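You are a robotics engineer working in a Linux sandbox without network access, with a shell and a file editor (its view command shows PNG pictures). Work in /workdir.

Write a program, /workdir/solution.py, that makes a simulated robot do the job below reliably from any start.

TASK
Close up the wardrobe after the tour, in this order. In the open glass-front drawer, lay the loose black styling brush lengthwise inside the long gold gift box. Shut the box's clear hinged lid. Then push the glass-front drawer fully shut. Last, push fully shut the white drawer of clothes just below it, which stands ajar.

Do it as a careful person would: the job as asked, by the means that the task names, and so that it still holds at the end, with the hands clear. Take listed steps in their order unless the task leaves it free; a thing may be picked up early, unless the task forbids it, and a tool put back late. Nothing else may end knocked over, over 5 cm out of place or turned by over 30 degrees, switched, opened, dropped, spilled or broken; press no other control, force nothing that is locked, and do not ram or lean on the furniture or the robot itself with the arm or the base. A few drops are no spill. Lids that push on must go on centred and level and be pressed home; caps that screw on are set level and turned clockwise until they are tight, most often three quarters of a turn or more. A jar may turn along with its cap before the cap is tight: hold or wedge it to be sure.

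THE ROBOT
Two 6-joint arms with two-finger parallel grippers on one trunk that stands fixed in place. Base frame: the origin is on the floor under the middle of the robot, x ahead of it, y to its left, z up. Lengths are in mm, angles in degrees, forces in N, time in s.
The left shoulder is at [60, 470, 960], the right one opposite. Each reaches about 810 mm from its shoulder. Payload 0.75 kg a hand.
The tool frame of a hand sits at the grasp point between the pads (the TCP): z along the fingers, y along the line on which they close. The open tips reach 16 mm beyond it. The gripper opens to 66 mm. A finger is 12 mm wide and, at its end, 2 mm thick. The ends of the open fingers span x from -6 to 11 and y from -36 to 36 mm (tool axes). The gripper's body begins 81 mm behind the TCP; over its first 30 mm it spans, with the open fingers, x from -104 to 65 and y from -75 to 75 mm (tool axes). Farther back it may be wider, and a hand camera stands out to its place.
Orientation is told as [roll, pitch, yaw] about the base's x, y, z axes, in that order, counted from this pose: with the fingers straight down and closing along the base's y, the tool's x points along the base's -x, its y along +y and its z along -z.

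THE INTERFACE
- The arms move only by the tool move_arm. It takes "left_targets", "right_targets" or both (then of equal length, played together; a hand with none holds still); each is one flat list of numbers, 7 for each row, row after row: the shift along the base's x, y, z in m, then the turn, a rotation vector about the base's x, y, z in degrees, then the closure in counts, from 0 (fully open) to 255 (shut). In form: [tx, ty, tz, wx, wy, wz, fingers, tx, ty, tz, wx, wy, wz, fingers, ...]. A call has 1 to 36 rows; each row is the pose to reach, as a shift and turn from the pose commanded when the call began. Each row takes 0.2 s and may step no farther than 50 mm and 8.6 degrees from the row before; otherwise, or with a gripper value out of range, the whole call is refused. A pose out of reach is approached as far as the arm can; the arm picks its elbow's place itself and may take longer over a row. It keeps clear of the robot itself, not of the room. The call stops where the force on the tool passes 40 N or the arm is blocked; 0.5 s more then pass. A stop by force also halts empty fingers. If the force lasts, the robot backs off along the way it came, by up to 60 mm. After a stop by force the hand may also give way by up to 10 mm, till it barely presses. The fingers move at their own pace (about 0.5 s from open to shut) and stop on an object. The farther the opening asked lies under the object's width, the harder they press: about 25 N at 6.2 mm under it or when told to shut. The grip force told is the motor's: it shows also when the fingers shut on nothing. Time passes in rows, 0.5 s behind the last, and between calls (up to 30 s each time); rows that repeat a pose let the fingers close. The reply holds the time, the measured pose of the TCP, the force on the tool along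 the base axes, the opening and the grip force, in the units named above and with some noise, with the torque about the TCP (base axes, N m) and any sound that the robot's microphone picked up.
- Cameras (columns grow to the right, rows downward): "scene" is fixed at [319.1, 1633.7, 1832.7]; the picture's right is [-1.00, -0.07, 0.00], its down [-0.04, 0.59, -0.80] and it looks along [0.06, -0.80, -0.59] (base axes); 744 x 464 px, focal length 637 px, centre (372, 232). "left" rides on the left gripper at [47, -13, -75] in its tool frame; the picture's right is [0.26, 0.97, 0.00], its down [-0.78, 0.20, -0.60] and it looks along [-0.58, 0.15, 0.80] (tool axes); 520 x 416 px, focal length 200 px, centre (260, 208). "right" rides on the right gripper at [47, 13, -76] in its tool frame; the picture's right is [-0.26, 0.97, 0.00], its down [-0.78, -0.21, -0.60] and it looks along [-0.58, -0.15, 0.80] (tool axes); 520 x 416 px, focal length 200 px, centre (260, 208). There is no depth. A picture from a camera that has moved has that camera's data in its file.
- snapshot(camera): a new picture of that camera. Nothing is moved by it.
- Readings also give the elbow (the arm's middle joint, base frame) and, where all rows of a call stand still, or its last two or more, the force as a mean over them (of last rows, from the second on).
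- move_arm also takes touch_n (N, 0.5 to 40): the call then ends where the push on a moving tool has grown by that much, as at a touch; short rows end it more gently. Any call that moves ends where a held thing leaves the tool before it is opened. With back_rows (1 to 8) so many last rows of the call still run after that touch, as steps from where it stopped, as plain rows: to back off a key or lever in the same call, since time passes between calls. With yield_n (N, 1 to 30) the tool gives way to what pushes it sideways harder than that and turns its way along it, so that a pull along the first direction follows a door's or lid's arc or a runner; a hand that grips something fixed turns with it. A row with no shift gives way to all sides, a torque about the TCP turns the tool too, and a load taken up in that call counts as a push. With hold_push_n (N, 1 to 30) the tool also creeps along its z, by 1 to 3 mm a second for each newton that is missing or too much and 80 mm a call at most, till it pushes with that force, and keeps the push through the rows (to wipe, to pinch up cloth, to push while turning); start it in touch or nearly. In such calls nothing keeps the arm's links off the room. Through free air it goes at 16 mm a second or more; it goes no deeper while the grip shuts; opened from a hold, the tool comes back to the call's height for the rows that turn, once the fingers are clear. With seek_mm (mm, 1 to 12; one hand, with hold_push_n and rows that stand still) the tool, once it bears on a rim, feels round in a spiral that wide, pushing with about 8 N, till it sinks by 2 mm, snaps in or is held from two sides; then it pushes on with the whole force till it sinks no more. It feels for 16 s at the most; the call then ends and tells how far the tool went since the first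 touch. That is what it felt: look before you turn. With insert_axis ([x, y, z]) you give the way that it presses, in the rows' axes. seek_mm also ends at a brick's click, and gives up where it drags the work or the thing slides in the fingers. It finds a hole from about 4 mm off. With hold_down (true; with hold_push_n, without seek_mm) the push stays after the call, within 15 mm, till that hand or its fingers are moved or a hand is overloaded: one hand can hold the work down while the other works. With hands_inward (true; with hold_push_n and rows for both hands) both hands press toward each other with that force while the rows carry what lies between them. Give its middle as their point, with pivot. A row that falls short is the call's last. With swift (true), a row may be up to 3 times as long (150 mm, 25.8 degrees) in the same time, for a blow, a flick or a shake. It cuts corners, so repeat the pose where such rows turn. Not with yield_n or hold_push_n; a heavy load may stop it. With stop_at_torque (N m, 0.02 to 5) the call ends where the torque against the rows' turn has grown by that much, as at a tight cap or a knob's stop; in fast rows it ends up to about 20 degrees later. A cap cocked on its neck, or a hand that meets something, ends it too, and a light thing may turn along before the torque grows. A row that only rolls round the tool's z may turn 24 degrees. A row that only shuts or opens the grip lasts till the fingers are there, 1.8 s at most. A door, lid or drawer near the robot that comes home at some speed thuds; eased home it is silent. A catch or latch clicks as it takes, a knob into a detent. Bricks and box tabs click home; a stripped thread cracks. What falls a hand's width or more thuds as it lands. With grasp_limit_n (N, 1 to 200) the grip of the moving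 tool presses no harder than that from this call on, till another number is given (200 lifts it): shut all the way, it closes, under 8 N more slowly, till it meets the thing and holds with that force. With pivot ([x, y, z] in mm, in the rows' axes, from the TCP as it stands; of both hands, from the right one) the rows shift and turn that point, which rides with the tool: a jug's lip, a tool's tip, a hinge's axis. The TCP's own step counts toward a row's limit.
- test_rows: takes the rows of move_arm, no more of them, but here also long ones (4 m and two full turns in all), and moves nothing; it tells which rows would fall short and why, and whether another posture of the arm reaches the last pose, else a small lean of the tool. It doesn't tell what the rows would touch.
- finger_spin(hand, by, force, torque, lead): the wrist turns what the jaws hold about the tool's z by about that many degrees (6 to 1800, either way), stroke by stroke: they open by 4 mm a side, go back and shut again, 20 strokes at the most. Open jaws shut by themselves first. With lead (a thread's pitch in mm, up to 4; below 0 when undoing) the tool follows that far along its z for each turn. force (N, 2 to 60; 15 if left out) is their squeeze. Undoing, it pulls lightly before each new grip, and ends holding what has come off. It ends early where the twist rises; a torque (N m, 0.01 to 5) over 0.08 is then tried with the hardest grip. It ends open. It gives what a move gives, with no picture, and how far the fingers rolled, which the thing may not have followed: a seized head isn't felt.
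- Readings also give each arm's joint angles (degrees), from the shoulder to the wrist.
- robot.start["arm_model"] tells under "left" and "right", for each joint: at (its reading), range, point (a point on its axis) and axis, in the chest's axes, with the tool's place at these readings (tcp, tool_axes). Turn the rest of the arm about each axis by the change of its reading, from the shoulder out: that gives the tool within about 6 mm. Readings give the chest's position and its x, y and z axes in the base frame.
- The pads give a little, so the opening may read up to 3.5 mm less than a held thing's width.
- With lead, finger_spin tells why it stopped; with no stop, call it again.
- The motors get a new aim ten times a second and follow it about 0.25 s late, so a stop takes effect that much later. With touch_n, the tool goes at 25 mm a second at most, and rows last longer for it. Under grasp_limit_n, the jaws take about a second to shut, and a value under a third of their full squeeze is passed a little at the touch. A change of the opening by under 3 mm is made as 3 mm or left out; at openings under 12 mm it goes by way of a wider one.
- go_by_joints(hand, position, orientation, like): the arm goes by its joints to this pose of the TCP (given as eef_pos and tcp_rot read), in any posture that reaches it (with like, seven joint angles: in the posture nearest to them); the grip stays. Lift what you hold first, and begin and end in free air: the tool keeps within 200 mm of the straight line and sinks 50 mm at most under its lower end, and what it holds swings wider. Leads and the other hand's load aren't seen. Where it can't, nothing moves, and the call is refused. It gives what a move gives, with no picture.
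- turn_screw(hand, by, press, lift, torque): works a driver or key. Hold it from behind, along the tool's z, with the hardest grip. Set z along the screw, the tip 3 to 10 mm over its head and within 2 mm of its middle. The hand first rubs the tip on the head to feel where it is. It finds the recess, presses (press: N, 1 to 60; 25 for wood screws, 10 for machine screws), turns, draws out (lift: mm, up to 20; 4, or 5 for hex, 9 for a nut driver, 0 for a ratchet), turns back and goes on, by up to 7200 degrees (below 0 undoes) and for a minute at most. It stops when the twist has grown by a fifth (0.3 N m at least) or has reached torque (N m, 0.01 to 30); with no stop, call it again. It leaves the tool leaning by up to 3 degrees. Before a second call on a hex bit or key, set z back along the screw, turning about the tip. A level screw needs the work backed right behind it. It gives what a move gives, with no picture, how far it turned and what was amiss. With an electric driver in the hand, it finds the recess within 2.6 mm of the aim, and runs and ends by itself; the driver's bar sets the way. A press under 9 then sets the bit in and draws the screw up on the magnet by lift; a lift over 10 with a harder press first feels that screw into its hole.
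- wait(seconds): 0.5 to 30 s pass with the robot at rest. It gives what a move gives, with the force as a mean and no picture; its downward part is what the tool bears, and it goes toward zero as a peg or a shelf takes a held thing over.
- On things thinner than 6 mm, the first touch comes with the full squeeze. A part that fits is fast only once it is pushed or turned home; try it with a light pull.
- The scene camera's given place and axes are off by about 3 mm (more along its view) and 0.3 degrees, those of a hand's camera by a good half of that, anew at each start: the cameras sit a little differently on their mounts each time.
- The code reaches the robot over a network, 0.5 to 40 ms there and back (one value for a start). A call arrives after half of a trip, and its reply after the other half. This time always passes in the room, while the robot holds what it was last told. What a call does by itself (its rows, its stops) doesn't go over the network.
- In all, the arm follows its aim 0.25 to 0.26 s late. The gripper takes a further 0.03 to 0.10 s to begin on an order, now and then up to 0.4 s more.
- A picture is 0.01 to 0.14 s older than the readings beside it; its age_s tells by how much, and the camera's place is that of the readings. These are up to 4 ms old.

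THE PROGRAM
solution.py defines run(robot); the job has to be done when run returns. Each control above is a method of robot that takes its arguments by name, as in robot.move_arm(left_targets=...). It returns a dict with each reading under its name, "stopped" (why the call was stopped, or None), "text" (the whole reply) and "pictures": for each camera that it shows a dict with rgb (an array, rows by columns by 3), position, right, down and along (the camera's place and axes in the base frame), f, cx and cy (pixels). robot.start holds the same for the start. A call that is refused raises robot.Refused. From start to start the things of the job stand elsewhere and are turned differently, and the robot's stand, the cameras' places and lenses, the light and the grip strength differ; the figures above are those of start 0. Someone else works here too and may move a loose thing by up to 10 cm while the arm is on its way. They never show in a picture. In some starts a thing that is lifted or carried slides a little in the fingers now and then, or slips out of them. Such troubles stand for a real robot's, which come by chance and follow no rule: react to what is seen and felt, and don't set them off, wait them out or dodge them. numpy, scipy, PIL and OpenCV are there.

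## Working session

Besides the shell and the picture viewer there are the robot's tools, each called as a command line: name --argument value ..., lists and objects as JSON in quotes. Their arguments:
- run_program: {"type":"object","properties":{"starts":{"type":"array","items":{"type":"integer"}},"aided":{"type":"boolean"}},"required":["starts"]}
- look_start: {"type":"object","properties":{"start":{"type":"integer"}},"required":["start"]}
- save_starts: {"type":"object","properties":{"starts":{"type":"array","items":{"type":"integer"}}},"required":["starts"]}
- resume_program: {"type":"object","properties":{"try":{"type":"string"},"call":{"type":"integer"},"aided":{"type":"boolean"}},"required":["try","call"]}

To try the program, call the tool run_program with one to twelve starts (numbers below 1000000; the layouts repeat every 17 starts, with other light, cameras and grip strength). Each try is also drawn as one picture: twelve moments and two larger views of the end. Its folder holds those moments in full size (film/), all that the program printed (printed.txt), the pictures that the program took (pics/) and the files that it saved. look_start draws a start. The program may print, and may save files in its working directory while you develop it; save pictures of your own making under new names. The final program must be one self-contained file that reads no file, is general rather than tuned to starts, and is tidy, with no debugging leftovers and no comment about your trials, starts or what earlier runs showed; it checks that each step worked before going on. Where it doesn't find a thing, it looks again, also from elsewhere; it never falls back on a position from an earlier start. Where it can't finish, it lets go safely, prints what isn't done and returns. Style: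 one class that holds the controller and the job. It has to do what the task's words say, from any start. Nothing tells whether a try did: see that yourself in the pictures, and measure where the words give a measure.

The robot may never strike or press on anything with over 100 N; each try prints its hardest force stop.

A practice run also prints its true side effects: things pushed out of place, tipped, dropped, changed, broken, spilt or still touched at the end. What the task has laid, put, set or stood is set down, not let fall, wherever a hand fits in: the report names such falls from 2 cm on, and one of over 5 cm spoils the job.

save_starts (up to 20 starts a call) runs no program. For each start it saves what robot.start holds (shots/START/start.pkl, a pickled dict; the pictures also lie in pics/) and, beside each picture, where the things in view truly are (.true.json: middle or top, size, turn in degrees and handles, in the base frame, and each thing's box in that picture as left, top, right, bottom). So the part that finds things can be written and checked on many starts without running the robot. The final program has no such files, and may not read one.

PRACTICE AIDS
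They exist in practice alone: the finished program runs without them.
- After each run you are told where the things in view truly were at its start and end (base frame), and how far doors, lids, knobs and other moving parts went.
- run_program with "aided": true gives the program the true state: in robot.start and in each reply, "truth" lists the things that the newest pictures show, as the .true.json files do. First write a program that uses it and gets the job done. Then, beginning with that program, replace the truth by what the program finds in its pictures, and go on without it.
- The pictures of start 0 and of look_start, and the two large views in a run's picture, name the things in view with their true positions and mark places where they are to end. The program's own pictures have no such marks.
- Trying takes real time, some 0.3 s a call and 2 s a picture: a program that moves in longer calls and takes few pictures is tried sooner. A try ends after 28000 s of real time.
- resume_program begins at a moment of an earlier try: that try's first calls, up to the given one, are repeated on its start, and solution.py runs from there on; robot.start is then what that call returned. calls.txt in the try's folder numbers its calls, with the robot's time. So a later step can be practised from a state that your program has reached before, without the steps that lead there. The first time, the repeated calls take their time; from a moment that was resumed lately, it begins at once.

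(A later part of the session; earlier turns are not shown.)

```bash
cd /workdir; ls runs/048_start1001/ runs/048_start1001/pics runs/048_start1001/film; cat runs/048_start1001/calls.txt | cut -c1-200; cat runs/048_start1001/printed.txt
```

```text
runs/048_start1001/:
calls.txt
film
film.png
pics
printed.txt
solution.py

runs/048_start1001/film:
00_0s.png
01_8s.png
02_22s.png
03_34s.png
04_47s.png
05_59s.png
06_75s.png
07_87s.png
08_99s.png
09_112s.png
10_127s.png
11_138s.png

runs/048_start1001/pics:
000_left.json
000_left.png
000_right.json
000_right.png
000_scene.json
000_scene.png
001_scene.json
001_scene.png
005_left.json
005_left.png
009_right.json
009_right.png
011_right.json
011_right.png
015_right.json
015_right.png
027_left.json
027_left.png
030_left.json
030_left.png
033_left.json
033_left.png
039_left.json
039_left.png
041_left.json
041_left.png
047_left.json
047_left.png
049_left.json
049_left.png
054_left.json
054_left.png
058_right.json
058_right.png
073_right.json
073_right.png
088_right.json
088_right.png
1 0.1 s snapshot
2 3.6 s move_arm
3 7.6 s move_arm
4 7.6 s snapshot
5 11.9 s move_arm
6 15.7 s move_arm
7 15.8 s snapshot
8 19.4 s move_arm
9 19.4 s snapshot
10 21.5 s move_arm
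11 22.2 s move_arm
12 22.2 s snapshot
13 23.7 s move_arm
14 24.4 s move_arm
15 25.2 s move_arm
16 25.9 s move_arm
17 26.6 s move_arm
18 29.1 s move_arm
19 30.7 s move_arm
20 34.2 s move_arm
21 38.2 s move_arm
22 38.2 s snapshot
23 41.5 s move_arm
24 41.5 s snapshot
25 43.0 s move_arm
26 44.1 s move_arm
27 44.2 s snapshot
28 45.3 s move_arm
29 46.1 s move_arm
30 46.8 s move_arm
31 48.3 s move_arm
32 48.3 s snapshot
33 50.1 s move_arm
34 50.1 s snapshot
35 51.1 s move_arm
36 53.2 s move_arm
37 54.4 s move_arm
38 55.3 s move_arm
39 55.3 s snapshot
40 57.6 s move_arm
41 57.6 s snapshot
42 59.0 s move_arm
43 62.7 s move_arm
44 64.0 s move_arm
45 64.0 s snapshot
46 68.4 s move_arm
47 71.9 s move_arm
48 72.0 s snapshot
49 75.0 s move_arm
50 76.5 s move_arm
51 81.0 s move_arm
52 82.9 s move_arm
53 84.9 s move_arm
54 86.8 s move_arm
55 88.7 s move_arm
56 90.1 s move_arm
57 94.2 s move_arm
58 95.1 s move_arm
59 95.2 s snapshot
60 97.9 s move_arm
61 99.5 s move_arm
62 104.0 s move_arm
63 106.0 s move_arm
64 107.9 s move_arm
65 109.8 s move_arm
66 111.7 s move_arm
67 113.1 s move_arm
68 117.0 s move_arm
69 118.0 s move_arm
70 118.0 s snapshot
71 120.8 s move_arm
72 122.3 s move_arm
73 126.8 s move_arm
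74 128.8 s move_arm
75 130.7 s move_arm
76 132.6 s move_arm
77 134.5 s move_arm
78 135.9 s move_arm
79 137.8 s move_arm
Stopped: the lid did not click shut. Not done: shutting the box's lid, shutting the glass-front drawer, shutting the white drawer.
```

```bash
cd /workdir; cat head.py | head -80; wc -l head.py body.py
```

```text
"""Lays the styling brush in the gift box, shuts the box's lid and pushes both drawers home.

Poses are 4 x 4 matrices in mm. Unless named otherwise they are given in the drawer's frame: x (u) points into
the wardrobe from the glass front, y (v) runs along the glass to the left, z is the height over the room's floor.
"""
import contextlib
import itertools

import cv2
import numpy as np
from numpy.linalg import inv, norm


def twist(values):
    """Pose from a shift and a rotation vector in degrees."""
    T = np.eye(4)
    T[:3, 3] = values[:3]
    T[:3, :3] = cv2.Rodrigues(np.radians(np.array(values[3:], float)))[0]
    return T


def frame(position=(0, 0, 0), **turns):
    """Pose at a position, turned about its own axes in the order named."""
    T = twist([*position, 0, 0, 0])
    for axis, angle in turns.items():
        T = T @ twist([0, 0, 0, *np.eye(3)['xyz'.index(axis)] * angle])
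    return T


def rotvec(T):
    return np.degrees(cv2.Rodrigues(np.ascontiguousarray(T[:3, :3]))[0].ravel())


def step_between(a, b):
    """Shift and rotation vector, in the outer axes, that take pose a to pose b."""
    return np.r_[b[:3, 3] - a[:3, 3], rotvec(b[:3, :3] @ a[:3, :3].T)]


def stepped(T, step):
    moved = twist([0, 0, 0, *step[3:]]) @ T
    moved[:3, 3] = T[:3, 3] + step[:3]
    return moved


def raised(T, by):
    return frame((0, 0, by)) @ T


def at_height(T, z):
    return raised(T, z - T[2, 3])


def carry(T, points):
    return np.asarray(points, float) @ T[:3, :3].T + T[:3, 3]


def yaw_of(T):
    return np.degrees(np.arctan2(T[1, 0], T[0, 0]))


def outline(stations):
    """Closed outline from one of its two mirrored halves."""
    half = np.array(stations, float)
    return np.vstack([half * (1, -1, 1), half[::-1], half[:1] * (1, -1, 1)])


def edge(corners, channel, side, bleed, spacing=8.0, weight=1.0):
    """Samples along a polyline: point, tangent, way to the side where the channel is high, channel, weight,
    and by how many pixels that side bleeds over the edge in a picture."""
    rows = []
    for a, b in zip(np.array(corners[:-1], float), np.array(corners[1:], float)):
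        count = max(1, round(norm(b - a) / spacing))
        tangent = (b - a) / norm(b - a)
        high = side * np.cross(tangent, (0, 0, 1))
        rows += [[*(a + (b - a) * (i + 0.5) / count), *tangent, *high, channel, weight, bleed] for i in range(count)]
    return np.array(rows)


# Picture channels.
LIGHT, GOLD, PINK, TEAL = range(4)
  179 head.py
 1004 body.py
 1183 total
```

View /workdir/runs/048_start1001/film.png

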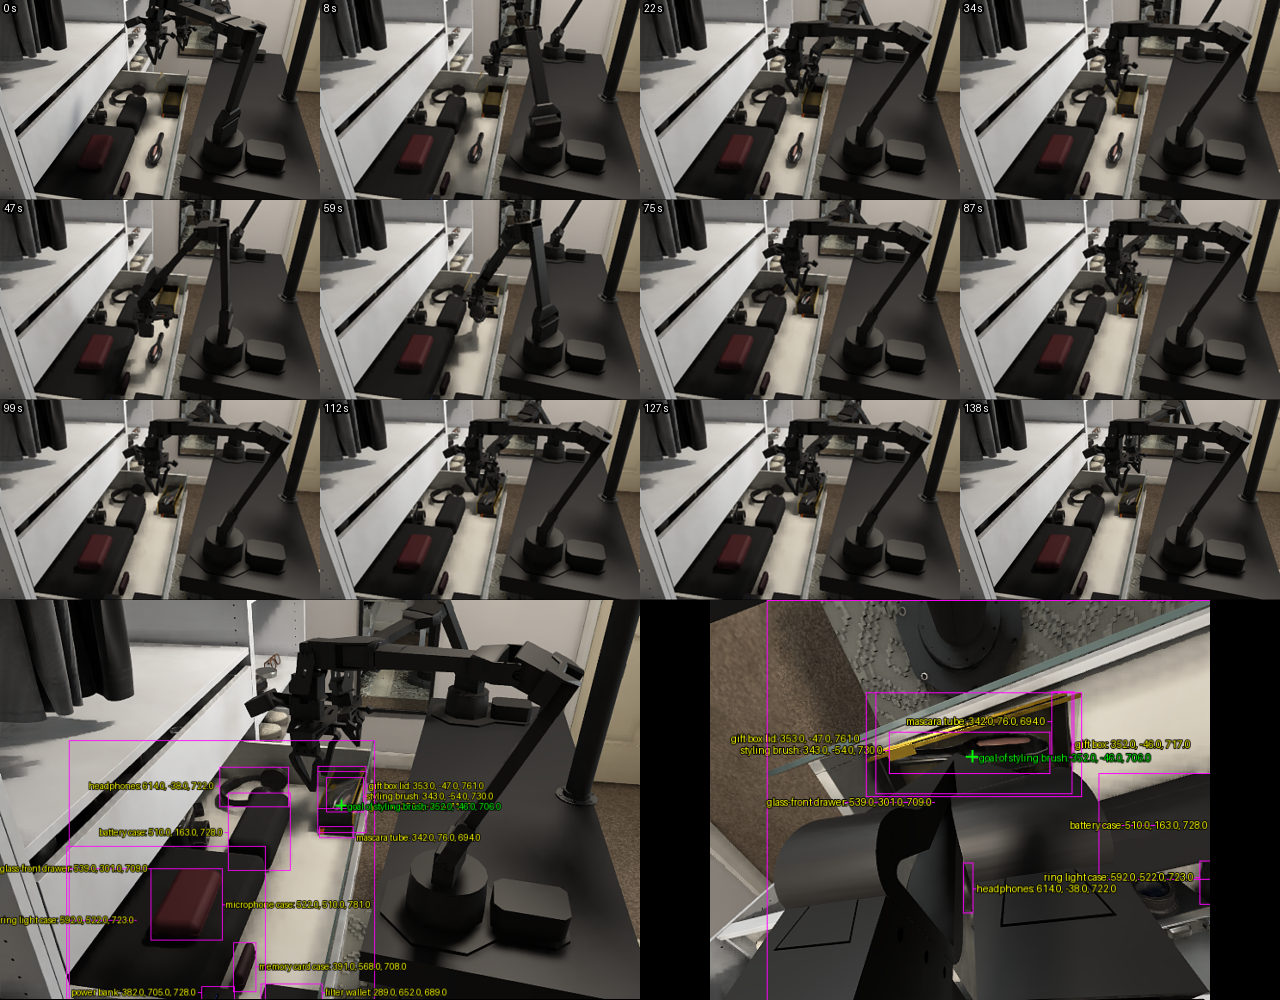

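```bash
cd /workdir; sed -n 80,179p head.py
```

```text
LIGHT, GOLD, PINK, TEAL = range(4)

# The wardrobe. Blocks are given by their least and greatest corners.
FLOOR = 686.0
GLASS_TOP = 838.0
GLASS_CONTRAST = 0.02
CABINET = 362.0
LOW_DRAWER_AJAR = 90.0
BOX_CORNER_V = -334.0
MIDDLE = 100.0
FAR = 2000.0
WALLS = [0, 2, 3]
OBSTACLES = np.array([
    [(-FAR, -FAR, 0), (3, FAR, GLASS_TOP)],  # glass front
    [(0, -FAR, 0), (FAR, FAR, FLOOR - 10)],  # drawer's floor
    [(CABINET, -FAR, 0), (FAR, FAR, FAR)],  # cabinet
    [(0, -FAR, 0), (FAR, -450, 812)],  # drawer's side
    [(188, -FAR, 0), (FAR, 0, 772)],  # from here on, the drawer's stored contents
    [(188, 0, 0), (FAR, FAR, 762)],
    [(225, 100, 0), (FAR, FAR, 803)],
    [(140, 225, 0), (FAR, FAR, 732)],
    [(0, 355, 0), (FAR, FAR, 772)]])

# The box: origin in the middle of its rim, x toward the hinge.
RIM = 748.0
BOX_FLOOR = -42.0
HINGE = np.array([47.0, 0.0, 1.0])
LID = 94.0
LID_OPEN = 130.0
BOX_ROOM = (95.0, 102.0)
BOX_BLOCKS = np.array([
    [(-53, -112, -FAR), (-45, 112, -4)],
    [(45, -112, -FAR), (53, 112, -4)],
    [(-53, -114, -FAR), (53, -105, -4)],
    [(-53, 105, -FAR), (53, 114, -4)],
    *([(47 + 0.8 * z, -112, -FAR), (110, 112, z)] for z in range(5, 76, 10))])
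BOX_EDGES = np.vstack(
    [edge([(43.3 * s, -105 * s, 0), (43.3 * s, 105 * s, 0)], GOLD, 1, 0.6) for s in (-1, 1)]
    + [edge([(40 * s, 106.7 * s, 0), (-40 * s, 106.7 * s, 0)], LIGHT, 1, 0.7, 10, 0.5) for s in (-1, 1)]
    + [edge([(a + s, 108.6 * s, 0), (a - s, 108.6 * s, 0)], GOLD, -1, 0.6, weight=3)
       for a in (-45.5, 46) for s in (-1, 1)])

# The brush: origin in its middle, x from the head to the handle.
BRUSH_HALF_HEIGHT = 19.0
BRUSH_Z = FLOOR + BRUSH_HALF_HEIGHT
BRUSH_HEAD = (-21.0, 0.0, 6.0)
BRUSH_NECK = (22.0, 0.0, 7.0)
BESIDE_NECK = np.array([19.0, 18.0, 1.0])
BESIDE_HEAD = np.array([-35.0, 31.0, 19.0])
PUSH = 38.0
EDGEWISE = (29.0, 48.5)
CARRY = 22.0
DANGLE = 125.0
BRUSH_OUTLINE = outline([(-97, 10, 6), (-79.3, 21.7, 6), (-49.3, 26.8, 6), (-14, 24, 6),
                         (13, 12.6, 4.8), (30.5, 9.9, 4.8), (80.4, 11.6, 4.5), (97, 7, 4.5)])
STRIPE = outline([(-74.3, 1.5, 17.6), (-71, 3.8, 17.6), (-46, 5.5, 19), (-15.8, 4.1, 17.8), (-12.2, 1.5, 17.8)])
STRIPE_EDGES = edge(STRIPE, PINK, -1, 1.2, 4)
STRIPE_EDGES[:, 10] += 3 * np.abs(STRIPE_EDGES[:, 6])
BRUSH_EDGES = np.vstack([edge(BRUSH_OUTLINE, LIGHT, 1, -0.6, 6), STRIPE_EDGES])
TUMBLED_Z = BRUSH_Z - 9
ON_BACK = carry(frame((0, 0, -4), y=5), BRUSH_OUTLINE)
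ON_SIDE = BRUSH_OUTLINE * (1, 0.66, 1) + (0, 0, 9)
TUMBLED_EDGES = [edge(corners, LIGHT, 1, -0.6, 6) for corners in (ON_BACK, ON_SIDE)]
ASKEW = [(725, 0), (770, 0), (727, 17), (727, -17), (748, 14), (748, -14), (742, 28), (742, -28)]  # height, pitch

# The hand, in its tool frame.
DOWN = frame(y=180)
OPEN = 66.0
NARROW = 35.0
EMPTY = 6.0
WRIST = 200.0
FINGER = np.array([(x, y, z) for z, thick, xs in ((16, 2, (-3, 7)), (-7, 11, (-12, 10)), (-30, 20, (-22, 14)),
                                                  (-52, 24, (-31, 24)), (-81, 24, (-31, 24)))
                   for x in xs for y in (0, thick)], float)
BODY = np.array(
    [(x, y, z) for x in (-27, 22) for y in range(-75, 76, 15) for z in (-81, -94, -107)]
    + [(x, y, z) for x, z in ((47, -71), (65, -81), (57, -95)) for y in (-28, 0, 28)]
    + [(x, y, z) for x, z in ((-50, -84), (-75, -87), (-102, -90), (-111, -114), (-90, -135)) for y in (-21, 21)]
    + [(x, y, z) for x in (-35, 35) for y in (-35, 35) for z in (-140, -170, -200)], float)

# The arm.
JOINTS = [0, 1, 3, 4, 5, 6]
JOINT_FRICTION = np.array([0.17, 0.95, 0.52, 0.23, 0.27, 0.17])
JOINT_MARGIN = np.array([10, 3, 8, 20, 6, 8])
MAX_STRETCH = 568.0
MIN_WRIST_BEND = 16.0
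TRAVEL_HEIGHT = 890.0
SIDE = {'left': 1, 'right': -1}
LOOKOUT = frame((235, 0, 1000), y=10) @ DOWN
REST = {'left': frame((290, 430, 1020)) @ DOWN, 'right': frame((270, -400, 1020)) @ DOWN}


class Unfinished(Exception):
    """A step of the job could not be done."""


class Slipped(Exception):
    """The brush is no longer between the fingers."""
```

```bash
cd /workdir; sed -n 1,480p body.py
```

```text
class WardrobeJob:
    """The controller of both arms, their eyes, and the job's steps."""

    def __init__(self, robot):
        self.robot = robot
        self.reading = robot.start
        chest = np.array(robot.start['chest position'])
        self.chains = {}
        for hand in REST:
            model = robot.start['arm_model'][hand]
            axes = np.array(model['axis'])[JOINTS]
            tool = frame(model['tcp'] + chest)
            tool[:3, :3] = np.array(model['tool_axes']).T
            self.chains[hand] = dict(
                at=np.array(model['at'])[JOINTS], limits=np.array(model['range'])[JOINTS],
                points=np.array(model['point'])[JOINTS] + chest, axes=axes / norm(axes, axis=1, keepdims=True),
                tool=twist([*tool[:3, 3], *rotvec(tool)]))
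        self.slack = {hand: np.zeros(6) for hand in REST}
        self.opening = {hand: OPEN for hand in REST}
        self.offset = {hand: np.zeros(6) for hand in REST}
        self.drawer = np.eye(4)
        self.offset_at_box = np.zeros(6)
        self.brush_edges = BRUSH_EDGES
        self.clicked = self.askew = self.tumbled = False
        self.box = self.brush = self.held = self.flush = None

    # ---------------------------------------------------------------- kinematics

    def forward(self, hand, q):
        """Tool pose in the base frame, and its Jacobian per degree."""
        chain = self.chains[hand]
        T, axes, points = np.eye(4), [], []
        for axis, point, angle in zip(chain['axes'], chain['points'], q - chain['at']):
            axes.append(T[:3, :3] @ axis)
            points.append(carry(T, point))
            link = twist([0, 0, 0, *axis * angle])
            link[:3, 3] = point - link[:3, :3] @ point
            T = T @ link
        T = T @ chain['tool']
        return T, np.vstack([np.radians(np.cross(axes, T[:3, 3] - points)).T, np.transpose(axes)])

    def solve(self, hand, goal, q):
        q = np.array(q, float)
        for _ in range(30):
            T, J = self.forward(hand, q)
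            miss = step_between(T, goal)
            if np.abs(miss).max() < 0.01:
                break
            change = np.linalg.solve(J.T @ J + 1e-3 * np.eye(6), J.T @ miss)
            q += change * min(1, 20 / np.abs(change).max())
        return q

    def wrist_from_shoulder(self, hand, goal):
        return carry(self.drawer @ goal, (0, 0, -WRIST)) - self.chains[hand]['points'][1]

    def posture(self, hand, goal):
        """Elbow-up joint angles for a goal."""
        way = self.wrist_from_shoulder(hand, goal)
        goal = self.drawer @ goal
        q = np.array([np.degrees(np.arctan2(way[1], way[0])) * self.chains[hand]['axes'][0, 2], 30, 90, 0, 60, 0])
        T, J = self.forward(hand, q)
        q[5] = yaw_of(inv(T) @ goal) * (J[3:, 5] @ T[:3, 2])
        q = self.solve(hand, goal, q)
        if abs((q[3] + 180) % 360 - 180) > 90:
            q = q * (1, 1, 1, 1, -1, 1) + (0, 0, 0, 180, 0, 180)
        return (q + 180) % 360 - 180

    def reaches(self, hand, *goals, stretch=MAX_STRETCH, bend=1):
        """Whether the arm gets to all goals with room to spare, the wrist bent down (1) or up (-1)."""
        low, high = self.chains[hand]['limits'].T
        return (all(norm(self.wrist_from_shoulder(hand, goal)) < stretch for goal in goals)
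                and all(((low + JOINT_MARGIN < q) & (q < high - JOINT_MARGIN)).all() and q[4] * bend > MIN_WRIST_BEND
                        for q in (self.posture(hand, goal) for goal in goals)))

    @staticmethod
    def fingers(opening):
        return [(FINGER + (0, opening / 2, 0)) * (1, side, 1) for side in (-1, 1)]

    def clearance(self, goal, opening=OPEN, blocks=None):
        """Least distance from the hand at a goal to some blocks; by default, to the drawer and what is kept in it."""
        points = carry(goal, np.vstack([BODY, *self.fingers(opening)]))
        if blocks is None:
            blocks = np.vstack([OBSTACLES, BOX_BLOCKS + self.box[:3, 3]])
        beyond = np.maximum(blocks[:, None, 0] - points, points - blocks[:, None, 1])
        return (norm(np.maximum(beyond, 0), axis=2) + np.minimum(beyond.max(2), 0)).min()

    # ---------------------------------------------------------------- motion

    def read_pose(self, hand):
        roll, pitch, yaw = self.reading[hand + '_tcp_rot']
        return frame(self.reading[hand + '_eef_pos'], z=yaw, y=pitch, x=roll) @ DOWN

    def tool(self, hand):
        """Where the tool is, corrected by what its camera last saw."""
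        return stepped(inv(self.drawer) @ self.read_pose(hand), self.offset[hand])

    def joints(self, hand):
        return self.solve(hand, self.read_pose(hand), np.array(self.reading[hand + '_joint angles'])[JOINTS])

    def send(self, hand, steps, **options):
        closure = round(255 * (1 - np.clip(self.opening[hand] / OPEN, 0, 1)))
        rows = [float(value) for step in steps for value in (*step[:3] / 1000, *step[3:], closure)]
        self.reading = self.robot.move_arm(**{hand + '_targets': rows}, **options)
        self.clicked |= any(line.startswith('heard') and 'click' in line for line in self.reading['text'].splitlines())
        empty = self.reading['left_width'] < EMPTY or 'left the tool' in str(self.reading['stopped'])
        if self.held is not None and empty:
            self.brush, self.held = self.tool('left') @ self.held, None
            raise Slipped
        return not self.reading['stopped']

    def move(self, hand, *goals, speed=150, **options):
        """Straight moves through the goals, each joint led by its friction. False if the move was stopped."""
        path = [self.read_pose(hand)]
        for goal in goals:
            start = path[-1]
            step = step_between(start, self.drawer @ stepped(goal, -self.offset[hand]))
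            count = int(max(1, np.ceil(norm(step[:3]) * 5 / speed), np.ceil(norm(step[3:]) / 6.5)))
            path += [stepped(start, step * (i + 1) / count) for i in range(count)]
        for first in range(1, len(path), 24):
            q = before = self.joints(hand)
            slack = self.slack[hand]
            aims = [self.forward(hand, q + slack)[0]]
            for pose in path[first:first + 24]:
                after = self.solve(hand, pose, q)
                q, slack = after, np.clip(slack + 12 * (after - q), -JOINT_FRICTION, JOINT_FRICTION)
                last = aims[-1]
                step = step_between(last, self.forward(hand, q + slack)[0])
                count = int(max(1, np.ceil(norm(step[:3]) / 48), np.ceil(norm(step[3:]) / 8.3)))
                aims += [stepped(last, step * (i + 1) / count) for i in range(count)]
            if not self.send(hand, [step_between(aims[0], aim) for aim in aims[1:37]], **options):
                self.slack[hand] = np.zeros(6)
                return False
            now = self.joints(hand)
            self.slack[hand] = np.where(np.abs(now - before) > 0.4, slack,
                                        np.clip(q + slack - now, -JOINT_FRICTION, JOINT_FRICTION))
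        return True

    def distance(self, hand, goal):
        return norm(self.tool(hand)[:3, 3] - goal[:3, 3])

    def settle(self, hand, goal, within=1.5, speed=90):
        """Moves to a goal and corrects until the readings agree with it. False if the way is blocked."""
        stops = 0
        for leeway in np.linspace(0, 2, 9) ** 2:
            stops += not self.move(hand, goal, speed=30 if stops else speed)
            if self.distance(hand, goal) < within + leeway or stops == 2:
                break
        return self.distance(hand, goal) < within + 4

    def travel(self, hand, goal, within=5.0, height=TRAVEL_HEIGHT):
        """Rises, crosses over to a goal, turning the way that the joints allow, and settles there."""
        self.offset[hand] = np.zeros(6)
        for speed in (180, 70, 50):
            now = self.tool(hand)
            start, end = (at_height(pose, max(pose[2, 3], height)) for pose in (now, goal))
            q0, q1 = self.solve(hand, self.drawer @ start, self.joints(hand)), self.posture(hand, end)
            path = [start] if now[2, 3] < height - 5 else []
            for share in np.linspace(0, 1, 2 + int(np.abs(q1 - q0).max() / 45))[1:]:
                pose = inv(self.drawer) @ self.forward(hand, q0 + share * (q1 - q0))[0]
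                pose[:3, 3] = start[:3, 3] + share * (end - start)[:3, 3]
                path.append(pose)
            if self.move(hand, *path, speed=speed):
                return self.distance(hand, goal) < within or self.settle(hand, goal, within)
        return False

    def swing(self, hand, goal):
        """Goes to a goal by the joints, which lets the wrist bend over to its other side."""
        pose = self.drawer @ goal @ inv(DOWN)
        angles = np.r_[np.degrees([np.arctan2(pose[2, 1], pose[2, 2]), -np.arcsin(pose[2, 0])]), yaw_of(pose)]
        after = self.posture(hand, goal)
        self.reading = self.robot.go_by_joints(hand=hand, position=pose[:3, 3].tolist(), orientation=angles.tolist(),
                                               like=np.insert(after, 2, 0).tolist())
        self.slack[hand] = np.clip(after - self.joints(hand), -JOINT_FRICTION, JOINT_FRICTION)

    def grip(self, opening, **options):
        self.opening['left'] = opening
        self.send('left', [np.zeros(6)] * 3, **options)

    def rest(self, hand):
        if norm(self.read_pose(hand)[:3, 3] - REST[hand][:3, 3]) > 60:
            self.travel(hand, inv(self.drawer) @ REST[hand], within=25)

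    def take_turn(self, hand):
        """Gets the other hand out of this one's way."""
        self.rest('left' if hand == 'right' else 'right')

    # ---------------------------------------------------------------- seeing

    @staticmethod
    def channels(rgb, glint):
        """Brightness and colour measures, freed from exposure, colour cast and bright lines up to glint pixels wide."""
        picture = rgb.astype(np.float32) + 4
        colours = picture[::4, ::4].reshape(-1, 3)
        level = colours.mean(1)
        colours = colours[(level >= np.percentile(level[level < 250], 40)) & (level < 250)]
        tints = np.log(colours / colours.mean(1, keepdims=True))
        cast = np.median(tints, 0)
        for radius in (0.12, 0.06, 0.04):
            near = np.abs(tints - cast).max(1) < radius
            cast = tints[near].mean(0) if near.any() else cast
        picture *= 130 / np.percentile(level, 85) / np.exp(cast)
        r, g, b = cv2.GaussianBlur(picture, (0, 0), 0.7).transpose(2, 0, 1)
        grey = (r + g + b) / 3
        light = np.log(grey + 10)
        yellow = 2.5 * (np.minimum(r, 1.1 * g) - b) / (grey + 60)
        pink = 5 * (r - g - np.abs(g - b) / 2) / (grey + 40)
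        matt = cv2.morphologyEx(light, cv2.MORPH_OPEN, cv2.getStructuringElement(cv2.MORPH_ELLIPSE, (glint, glint)))
        return [matt, yellow + 0.5 * light, np.maximum(pink, -0.04), np.clip((g - r) / (grey + 40), -0.04, 0.1)]

    def look(self, camera):
        """A new picture, with the camera's pose; a hand's own fingers are blanked."""
        picture = self.robot.snapshot(camera=camera)['pictures'][camera]
        pose = frame(picture['position'])
        pose[:3, :3] = np.transpose([picture['right'], picture['down'], picture['along']])
        view = dict(maps=self.channels(picture['rgb'], 7 if camera in REST else 3), camera=inv(self.drawer) @ pose,
                    f=picture['f'], centre=np.array([picture['cx'], picture['cy']]))
        if camera in REST:
            view['camera'] = self.tool(camera) @ inv(self.read_pose(camera)) @ pose
            for finger in self.fingers(self.reading[camera + '_width']):
                view = self.hide(view, carry(self.tool(camera), finger))
        return view

    @staticmethod
    def project(view, points, shift=np.eye(4)):
        local = carry(inv(shift @ view['camera']), points)
        return view['centre'] + view['f'] * local[..., :2] / np.maximum(local[..., 2:], 1e-3)

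    @staticmethod
    def sample(image, pixels):
        """Values at pixels; not a number outside the picture and where it is blanked."""
        where = np.clip(pixels, -9, 9999).astype(np.float32).reshape(-1, pixels.shape[-2], 2) - 0.5
        return cv2.remap(image, where, None, cv2.INTER_LINEAR, borderValue=np.nan).reshape(pixels.shape[:-1])

    @staticmethod
    def hide(view, points):
        """The view with a convex body blanked."""
        local = carry(inv(view['camera']), points)
        front, behind = local[local[:, 2] > 5], local[local[:, 2] <= 5]
        local = np.vstack([front] + [a + (b - a) * (a[2] - 5) / (a[2] - b[2]) for a in front for b in behind])
        mask = np.zeros(view['maps'][LIGHT].shape, np.uint8)
        if len(local):
            corners = view['centre'] + view['f'] * local[:, :2] / local[:, 2:]
            cv2.fillConvexPoly(mask, cv2.convexHull(corners.astype(np.int32)), 1)
        mask = cv2.dilate(mask, np.ones((7, 7), np.uint8)) > 0
        return dict(view, maps=[np.where(mask, np.nan, image).astype(np.float32) for image in view['maps']])

    def search(self, view, edges, around, span, yaws, cell=2.0, gap=3.0):
        """Best place and yaw of an edge model round a pose, at its height and slant, with a score from 0 to 1."""
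        centre = around[:3, 3]
        slant = inv(frame(centre, z=yaw_of(around))) @ around
        pad = int((norm(edges[:, :3], axis=1).max() + 10) / cell)
        half = (np.array(span) / cell).astype(int)
        us, vs = (c + cell * np.arange(-h - pad, h + pad + 1) for c, h in zip(centre, half))
        layers, flat = list(zip(edges[:, 9].astype(int), 6 * np.round(carry(slant, edges[:, :3])[:, 2] / 6))), {}
        for kind, z in set(layers):
            grid = np.stack(np.meshgrid(us, vs, [centre[2] + z], indexing='ij'), -1)[:, :, 0]
            flat[kind, z] = cv2.GaussianBlur(self.sample(view['maps'][kind], self.project(view, grid)), (3, 3), 0.7)
        n, m = 2 * half + 1
        best, score = None, -np.inf
        for yaw in yaws:
            high, low = np.round(carry(frame(z=yaw) @ slant, self.flanks(edges, gap))[..., :2] / cell).astype(int) + pad
            total = np.zeros((n, m), np.float32)
            for (a, b), (c, d), layer in zip(high, low, layers):
                contrast = flat[layer][a:a + n, b:b + m] - flat[layer][c:c + n, d:d + m]
                total += np.nan_to_num(np.clip(contrast, -0.4, 0.6))
            i, j = np.unravel_index(total.argmax(), total.shape)
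            if total[i, j] > score:
                best, score = frame((us[i + pad], vs[j + pad], centre[2]), z=yaw) @ slant, total[i, j]
        return best, score / len(edges) / 0.6

    @staticmethod
    def flanks(edges, gap):
        """Points on the high and on the low side of each edge sample."""
        return edges[:, :3] + np.array([gap, -gap])[:, None, None] * edges[:, 6:9]

    def find_glass(self, view, centre, span, yaws, length):
        """The greenish top edge of the glass: its pose, its contrast and the outermost points seen of it."""
        us, vs = np.arange(-span - 8, span + 8.5), np.arange(-length, length + 1, 4.0)
        grid = np.stack(np.meshgrid(us, vs, [0.0], indexing='ij'), -1)[:, :, 0]
        best = None, 0.0, ()
        for yaw in yaws:
            T = frame((*centre, GLASS_TOP), z=yaw)
            teal = self.sample(view['maps'][TEAL], self.project(view, carry(T, grid)))
            ridge = teal[8:-8] - np.maximum(teal[16:], teal[:-16])
            seen = np.isfinite(ridge)
            ridge = np.convolve(np.nansum(ridge, 1) / np.maximum(seen.sum(1), 50), np.ones(5) / 5, 'same')
            i = ridge.argmax()
            if ridge[i] > best[1] and seen[i].any():
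                best = T @ frame((us[i + 8], 0, 0)), ridge[i], carry(T, grid[i + 8][seen[i]][[0, -1]])
        return best

    def sample_edges(self, view, edges, pixels):
        """Each edge sample's own channel at its pixels, which lie along the last axis but one."""
        kinds, values = edges[:, 9].astype(int), np.zeros(pixels.shape[:-1])
        for kind in set(kinds):
            values[..., kinds == kind] = self.sample(view['maps'][kind], pixels[..., kinds == kind, :])
        return values

    def shake(self, view, edges, pose, spread):
        """Tries poses round a rough one, in an ever smaller cloud, and returns the one that matches best."""
        random = np.random.default_rng(0)
        pixel = norm(view['camera'][:3, 3] - pose[:3, 3]) / view['f']
        middle, cloud = np.zeros(6), np.diag(spread)
        for gap in (5, 4, 3, 3, 2.5, 2):
            sides = self.flanks(edges, gap * pixel)
            steps = middle + random.standard_normal((700, len(cloud))) @ cloud
            points = sides + steps[:, None, None, :3] + np.cross(np.radians(steps[:, None, None, 3:]), sides)
            high, low = self.sample_edges(view, edges, self.project(view, carry(pose, points))).transpose(1, 0, 2)
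            contrast = np.clip(high - low, -0.3, 0.5)
            seen = np.maximum(np.isfinite(contrast) @ edges[:, 10], 0.3 * edges[:, 10].sum())
            score = np.nan_to_num(contrast) @ edges[:, 10] / seen - 0.003 * ((steps / spread) ** 2).sum(1)
            best = steps[np.argsort(-score)[:25]]
            middle, cloud = best.mean(0), (best - best.mean(0)) * 0.25
        return pose @ twist(middle)

    def match_edges(self, view, edges, pixels, normals, reach):
        """How far along its normal each edge sample's step lies in the picture, and how strong it is."""
        offsets = np.arange(-np.ceil(reach.max()) - 2, np.ceil(reach.max()) + 2.1, 0.5)
        profile = self.sample_edges(view, edges, pixels + offsets[:, None, None] * normals).T
        rise = np.nan_to_num(profile[:, 6:] + profile[:, 5:-1] - profile[:, 1:-5] - profile[:, :-6]) / 2
        offsets = offsets[3:-3]
        away = np.abs(offsets / reach[:, None])
        peak = np.where(away <= 1, rise * np.exp(-0.3 * away ** 2), -np.inf)[:, 1:-1].argmax(1) + 1
        a, b, c = (rise[np.arange(len(edges)), peak + k] for k in (-1, 0, 1))
        between = 0.25 * np.clip((a - c) / np.minimum(a - 2 * b + c, -1e-6), -1, 1)
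        return offsets[peak] + between + edges[:, 11], np.clip((b - 0.08) / 0.25, 0, 1)

    def fit(self, view, edges, coarse, expected, spread, pivot=np.eye(4), camera_spread=np.zeros(6), glass=()):
        """Refines a thing's pose and the camera's together, each within its spread (mm and degrees).

        Returns the camera's correction, the thing's pose and, for each edge sample, whether the picture bears it out
        (not a number where it is out of view)."""
        sigma = np.r_[camera_spread, spread]
        free = np.diag(sigma)[sigma > 0]
        x = np.zeros(len(free))
        eye = view['camera'][:3, 3]

        def poses(x):
            steps = x @ free
            return pivot @ twist(steps[:6]) @ inv(pivot), expected @ twist(steps[6:])

        def pixels(shift, thing, by=0):
            return self.project(view, carry(thing, edges[:, :3] + by), shift)

        def misses(x):
            shift, thing = poses(x)
            (u, _, z), rays = carry(shift, eye), (np.reshape(glass, (-1, 3)) - eye) @ shift[:3, :3].T
            past_glass = (-u * rays[:, 2] - (GLASS_TOP - z) * rays[:, 0]) / np.hypot(rays[:, 0], rays[:, 2])
            return np.r_[((pixels(shift, thing) - targets) * normals).sum(1) * seen, past_glass]

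        zoom = np.where(edges[:, 9] == PINK, 1.5 * max(1, view['f'] / norm(coarse[:3, 3] - eye)), 1)
        for stage, reach in enumerate([None, *np.geomspace(6 * zoom, 2, 6)]):
            placed = poses(x) if stage else (np.eye(4), coarse)
            targets = pixels(*placed)
            along = pixels(*placed, edges[:, 3:6]) - targets
            normals = along[:, ::-1] * (1, -1) / (norm(along, axis=1, keepdims=True) + 1e-9)
            normals *= np.sign(((pixels(*placed, edges[:, 6:9]) - targets) * normals).sum(1, keepdims=True))
            seen = np.isfinite(self.sample(view['maps'][LIGHT], targets))
            strength = 0.1
            if stage:
                found, strength = self.match_edges(view, edges, targets, normals, reach)
                targets = targets + found[:, None] * normals
            for _ in range(4):
                miss = misses(x)
                J = np.stack([misses(x + 1e-3 * e) - miss for e in np.eye(len(x))], 1) * 1e3
                weight = np.r_[edges[:, 10] * strength * seen, np.ones(len(glass))] / 2
                if stage:
                    weight /= (1 + (miss / (0.6 * np.r_[reach, np.full(len(glass), 4)])) ** 2) ** 2
                x -= np.linalg.solve(J.T @ (weight[:, None] * J) + np.eye(len(x)), J.T @ (weight * miss) + x)
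        good = seen & (strength > 0.3) & (np.abs(miss[:len(edges)]) < 1.5)
        view['dbg'] = (pixels(*poses(x)), targets, seen, good, miss, normals, strength, glass)  # DEV
        return *poses(x), np.where(seen, good, np.nan)

    @staticmethod
    def share(good):
        return np.nansum(good) / max(np.isfinite(good).sum(), 0.4 * len(good))

    def locate(self, hand, view, edges, expected, span, yaws, loose=0):
        """Finds a thing round its expected pose and corrects the hand's pose by it. None if it isn't seen.

        Its height and slant may differ from those expected by about loose (mm and degrees)."""
        rough, score = self.search(view, edges, expected, span, yaws)
        if score < 0.1:
            return None
        _, contrast, glass = self.find_glass(view, (0, view['camera'][1, 3]), 30, np.arange(-9, 9.1), 200)
        glass = glass if contrast > GLASS_CONTRAST else ()
        corrected, moved = self.offset[hand].any(), step_between(expected, rough)
        if norm(moved[:2]) > (12 if corrected else 22) or abs(moved[5]) > 9:
            expected, slide, turn = rough, 30, 10
        else:
            slide, turn = (7, 4) if len(glass) else (1.5 + loose / 8, 0.7)
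        tool = self.tool(hand)
        rough = self.shake(view, edges, rough, [4, 4, 8 + loose / 2, 3, 3 + loose / 2, 2])
        play = np.repeat([6, 2.5], 3) / (2 if corrected else 1)
        shift, thing, good = self.fit(view, edges, rough, expected, [slide, slide, loose, 0, loose, turn],
                                      tool @ frame((0, 0, -150)), play, glass)
        if self.share(good) < (0.4 if loose else 0.5):
            return None
        self.offset[hand] = step_between(stepped(tool, -self.offset[hand]), shift @ tool)
        view.update(camera=shift @ view['camera'], with_glass=len(glass) > 0)
        view.update(good=good)  # DEV
        return thing

    def see_box(self, hand, view, span=(60, 80)):
        box = self.locate(hand, view, BOX_EDGES, self.box, span, yaw_of(self.box) + np.arange(-24, 25, 3))
        if box is not None:
            self.box = box
        return box is not None

    def see_brush(self, view, wide=True):
        span, turn = ((110, 130), 30) if wide and not self.tumbled else ((16, 16), 9)
        yaws = yaw_of(self.brush) + np.arange(-turn, turn + 1, 3)
        if self.tumbled:
            self.brush_edges = max(TUMBLED_EDGES, key=lambda edges: self.search(view, edges, self.brush, span, yaws)[1])
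        brush = self.locate('left', view, self.brush_edges, self.brush, span, yaws, loose=8 * self.askew + self.tumbled)
        if brush is not None:
            self.brush = brush
        return brush is not None

    def spot_brush(self, view, v):
        """Looks for the brush round v: flat on the floor, or else askew on something or tumbled over."""
        def lie(z, pitch):
            return self.search(view, BRUSH_EDGES, frame((110, v, z), y=pitch), (100, 170), range(0, 360, 5))

        def at_box(pose):
            return carry(pose, BRUSH_OUTLINE)[:, 1].min() < self.box[1, 3] + 95

        self.brush, score = lie(BRUSH_Z, 0)
        self.askew, self.tumbled = False, score < 0.56
        if score < 0.67 or at_box(self.brush):
            other, other_score = max((lie(*way) for way in ASKEW), key=lambda found: found[1])
            self.note('lie', score, other_score)  # DEV
            if other_score - score > (-0.15 if at_box(self.brush) else 0.1 if at_box(other) else 0.2):
                self.brush, self.askew = other, True
                self.tumbled = self.search(view, STRIPE_EDGES, other, (12, 12), [yaw_of(other)])[1] < 0.25
        if self.tumbled and not self.askew:
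            self.brush = at_height(self.brush, TUMBLED_Z)
        self.brush_edges = BRUSH_EDGES
        seen = self.see_brush(view, wide=False)
        if self.askew and not self.tumbled:
            self.brush_edges = STRIPE_EDGES
        return seen

    def see_held(self, stripe_only=False):
        """Measures how the brush sits in the left hand. Returns the view with the brush blanked."""
        view, tool = self.look('left'), self.tool('left')
        self.brush = tool @ self.held
        edges = self.brush_edges[self.brush_edges[:, 9] == PINK] if stripe_only else self.brush_edges
        if len(edges):
            spread = [4, 1.5, 2, 3, 2, 2]
            _, self.brush, _ = self.fit(view, edges, self.shake(view, edges, self.brush, spread), self.brush, spread)
            self.held = inv(tool) @ self.brush
        for part in (BRUSH_OUTLINE[:, 0] <= 15, BRUSH_OUTLINE[:, 0] >= 12):
            view = self.hide(view, carry(self.brush, np.vstack([BRUSH_OUTLINE[part] + (0, 0, dz) for dz in (-14, 6)])))
        return view

    def brush_seated(self, view):
        """Whether a view in which the box was found shows the whole brush lying down in it."""
        edges, seat = self.brush_edges, raised(self.box, BOX_FLOOR + BRUSH_HALF_HEIGHT)
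        rough, _ = self.search(view, edges, seat, (20, 30), yaw_of(self.box) + np.r_[75:106:5, 255:286:5])
        spread = [4, 4, 6, 3, 4, 3]
        _, brush, good = self.fit(view, edges, self.shake(view, edges, rough, spread), rough, spread)
        ends = carry(inv(self.box) @ brush, [(-99, 0, 6), (99, 0, 6)])
        self.note('seated', self.share(good), ends)  # DEV
        return self.share(good) > 0.38 and (np.abs(ends[:, :2]) < (38, 106.5)).all() and ends[:, 2].max() < 0

    def see_glass(self):
        """How far in the glass front stands ahead of the left hand. None if it isn't seen."""
        glass, contrast, _ = self.find_glass(self.look('left'), self.tip()[:2] + (70, 0), 100, np.arange(-9, 9.1), 200)
        self.note('glass', glass, contrast)  # DEV
        return glass[0, 3] if contrast > GLASS_CONTRAST else None

    # ---------------------------------------------------------------- finding the drawer and the box

    def survey(self, camera):
        """Finds the glass front, which sets the drawer's frame, the box behind it and roughly the brush."""
        self.drawer = np.eye(4)
        if camera in REST:
            self.take_turn(camera)
            self.travel(camera, LOOKOUT, within=15)
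```

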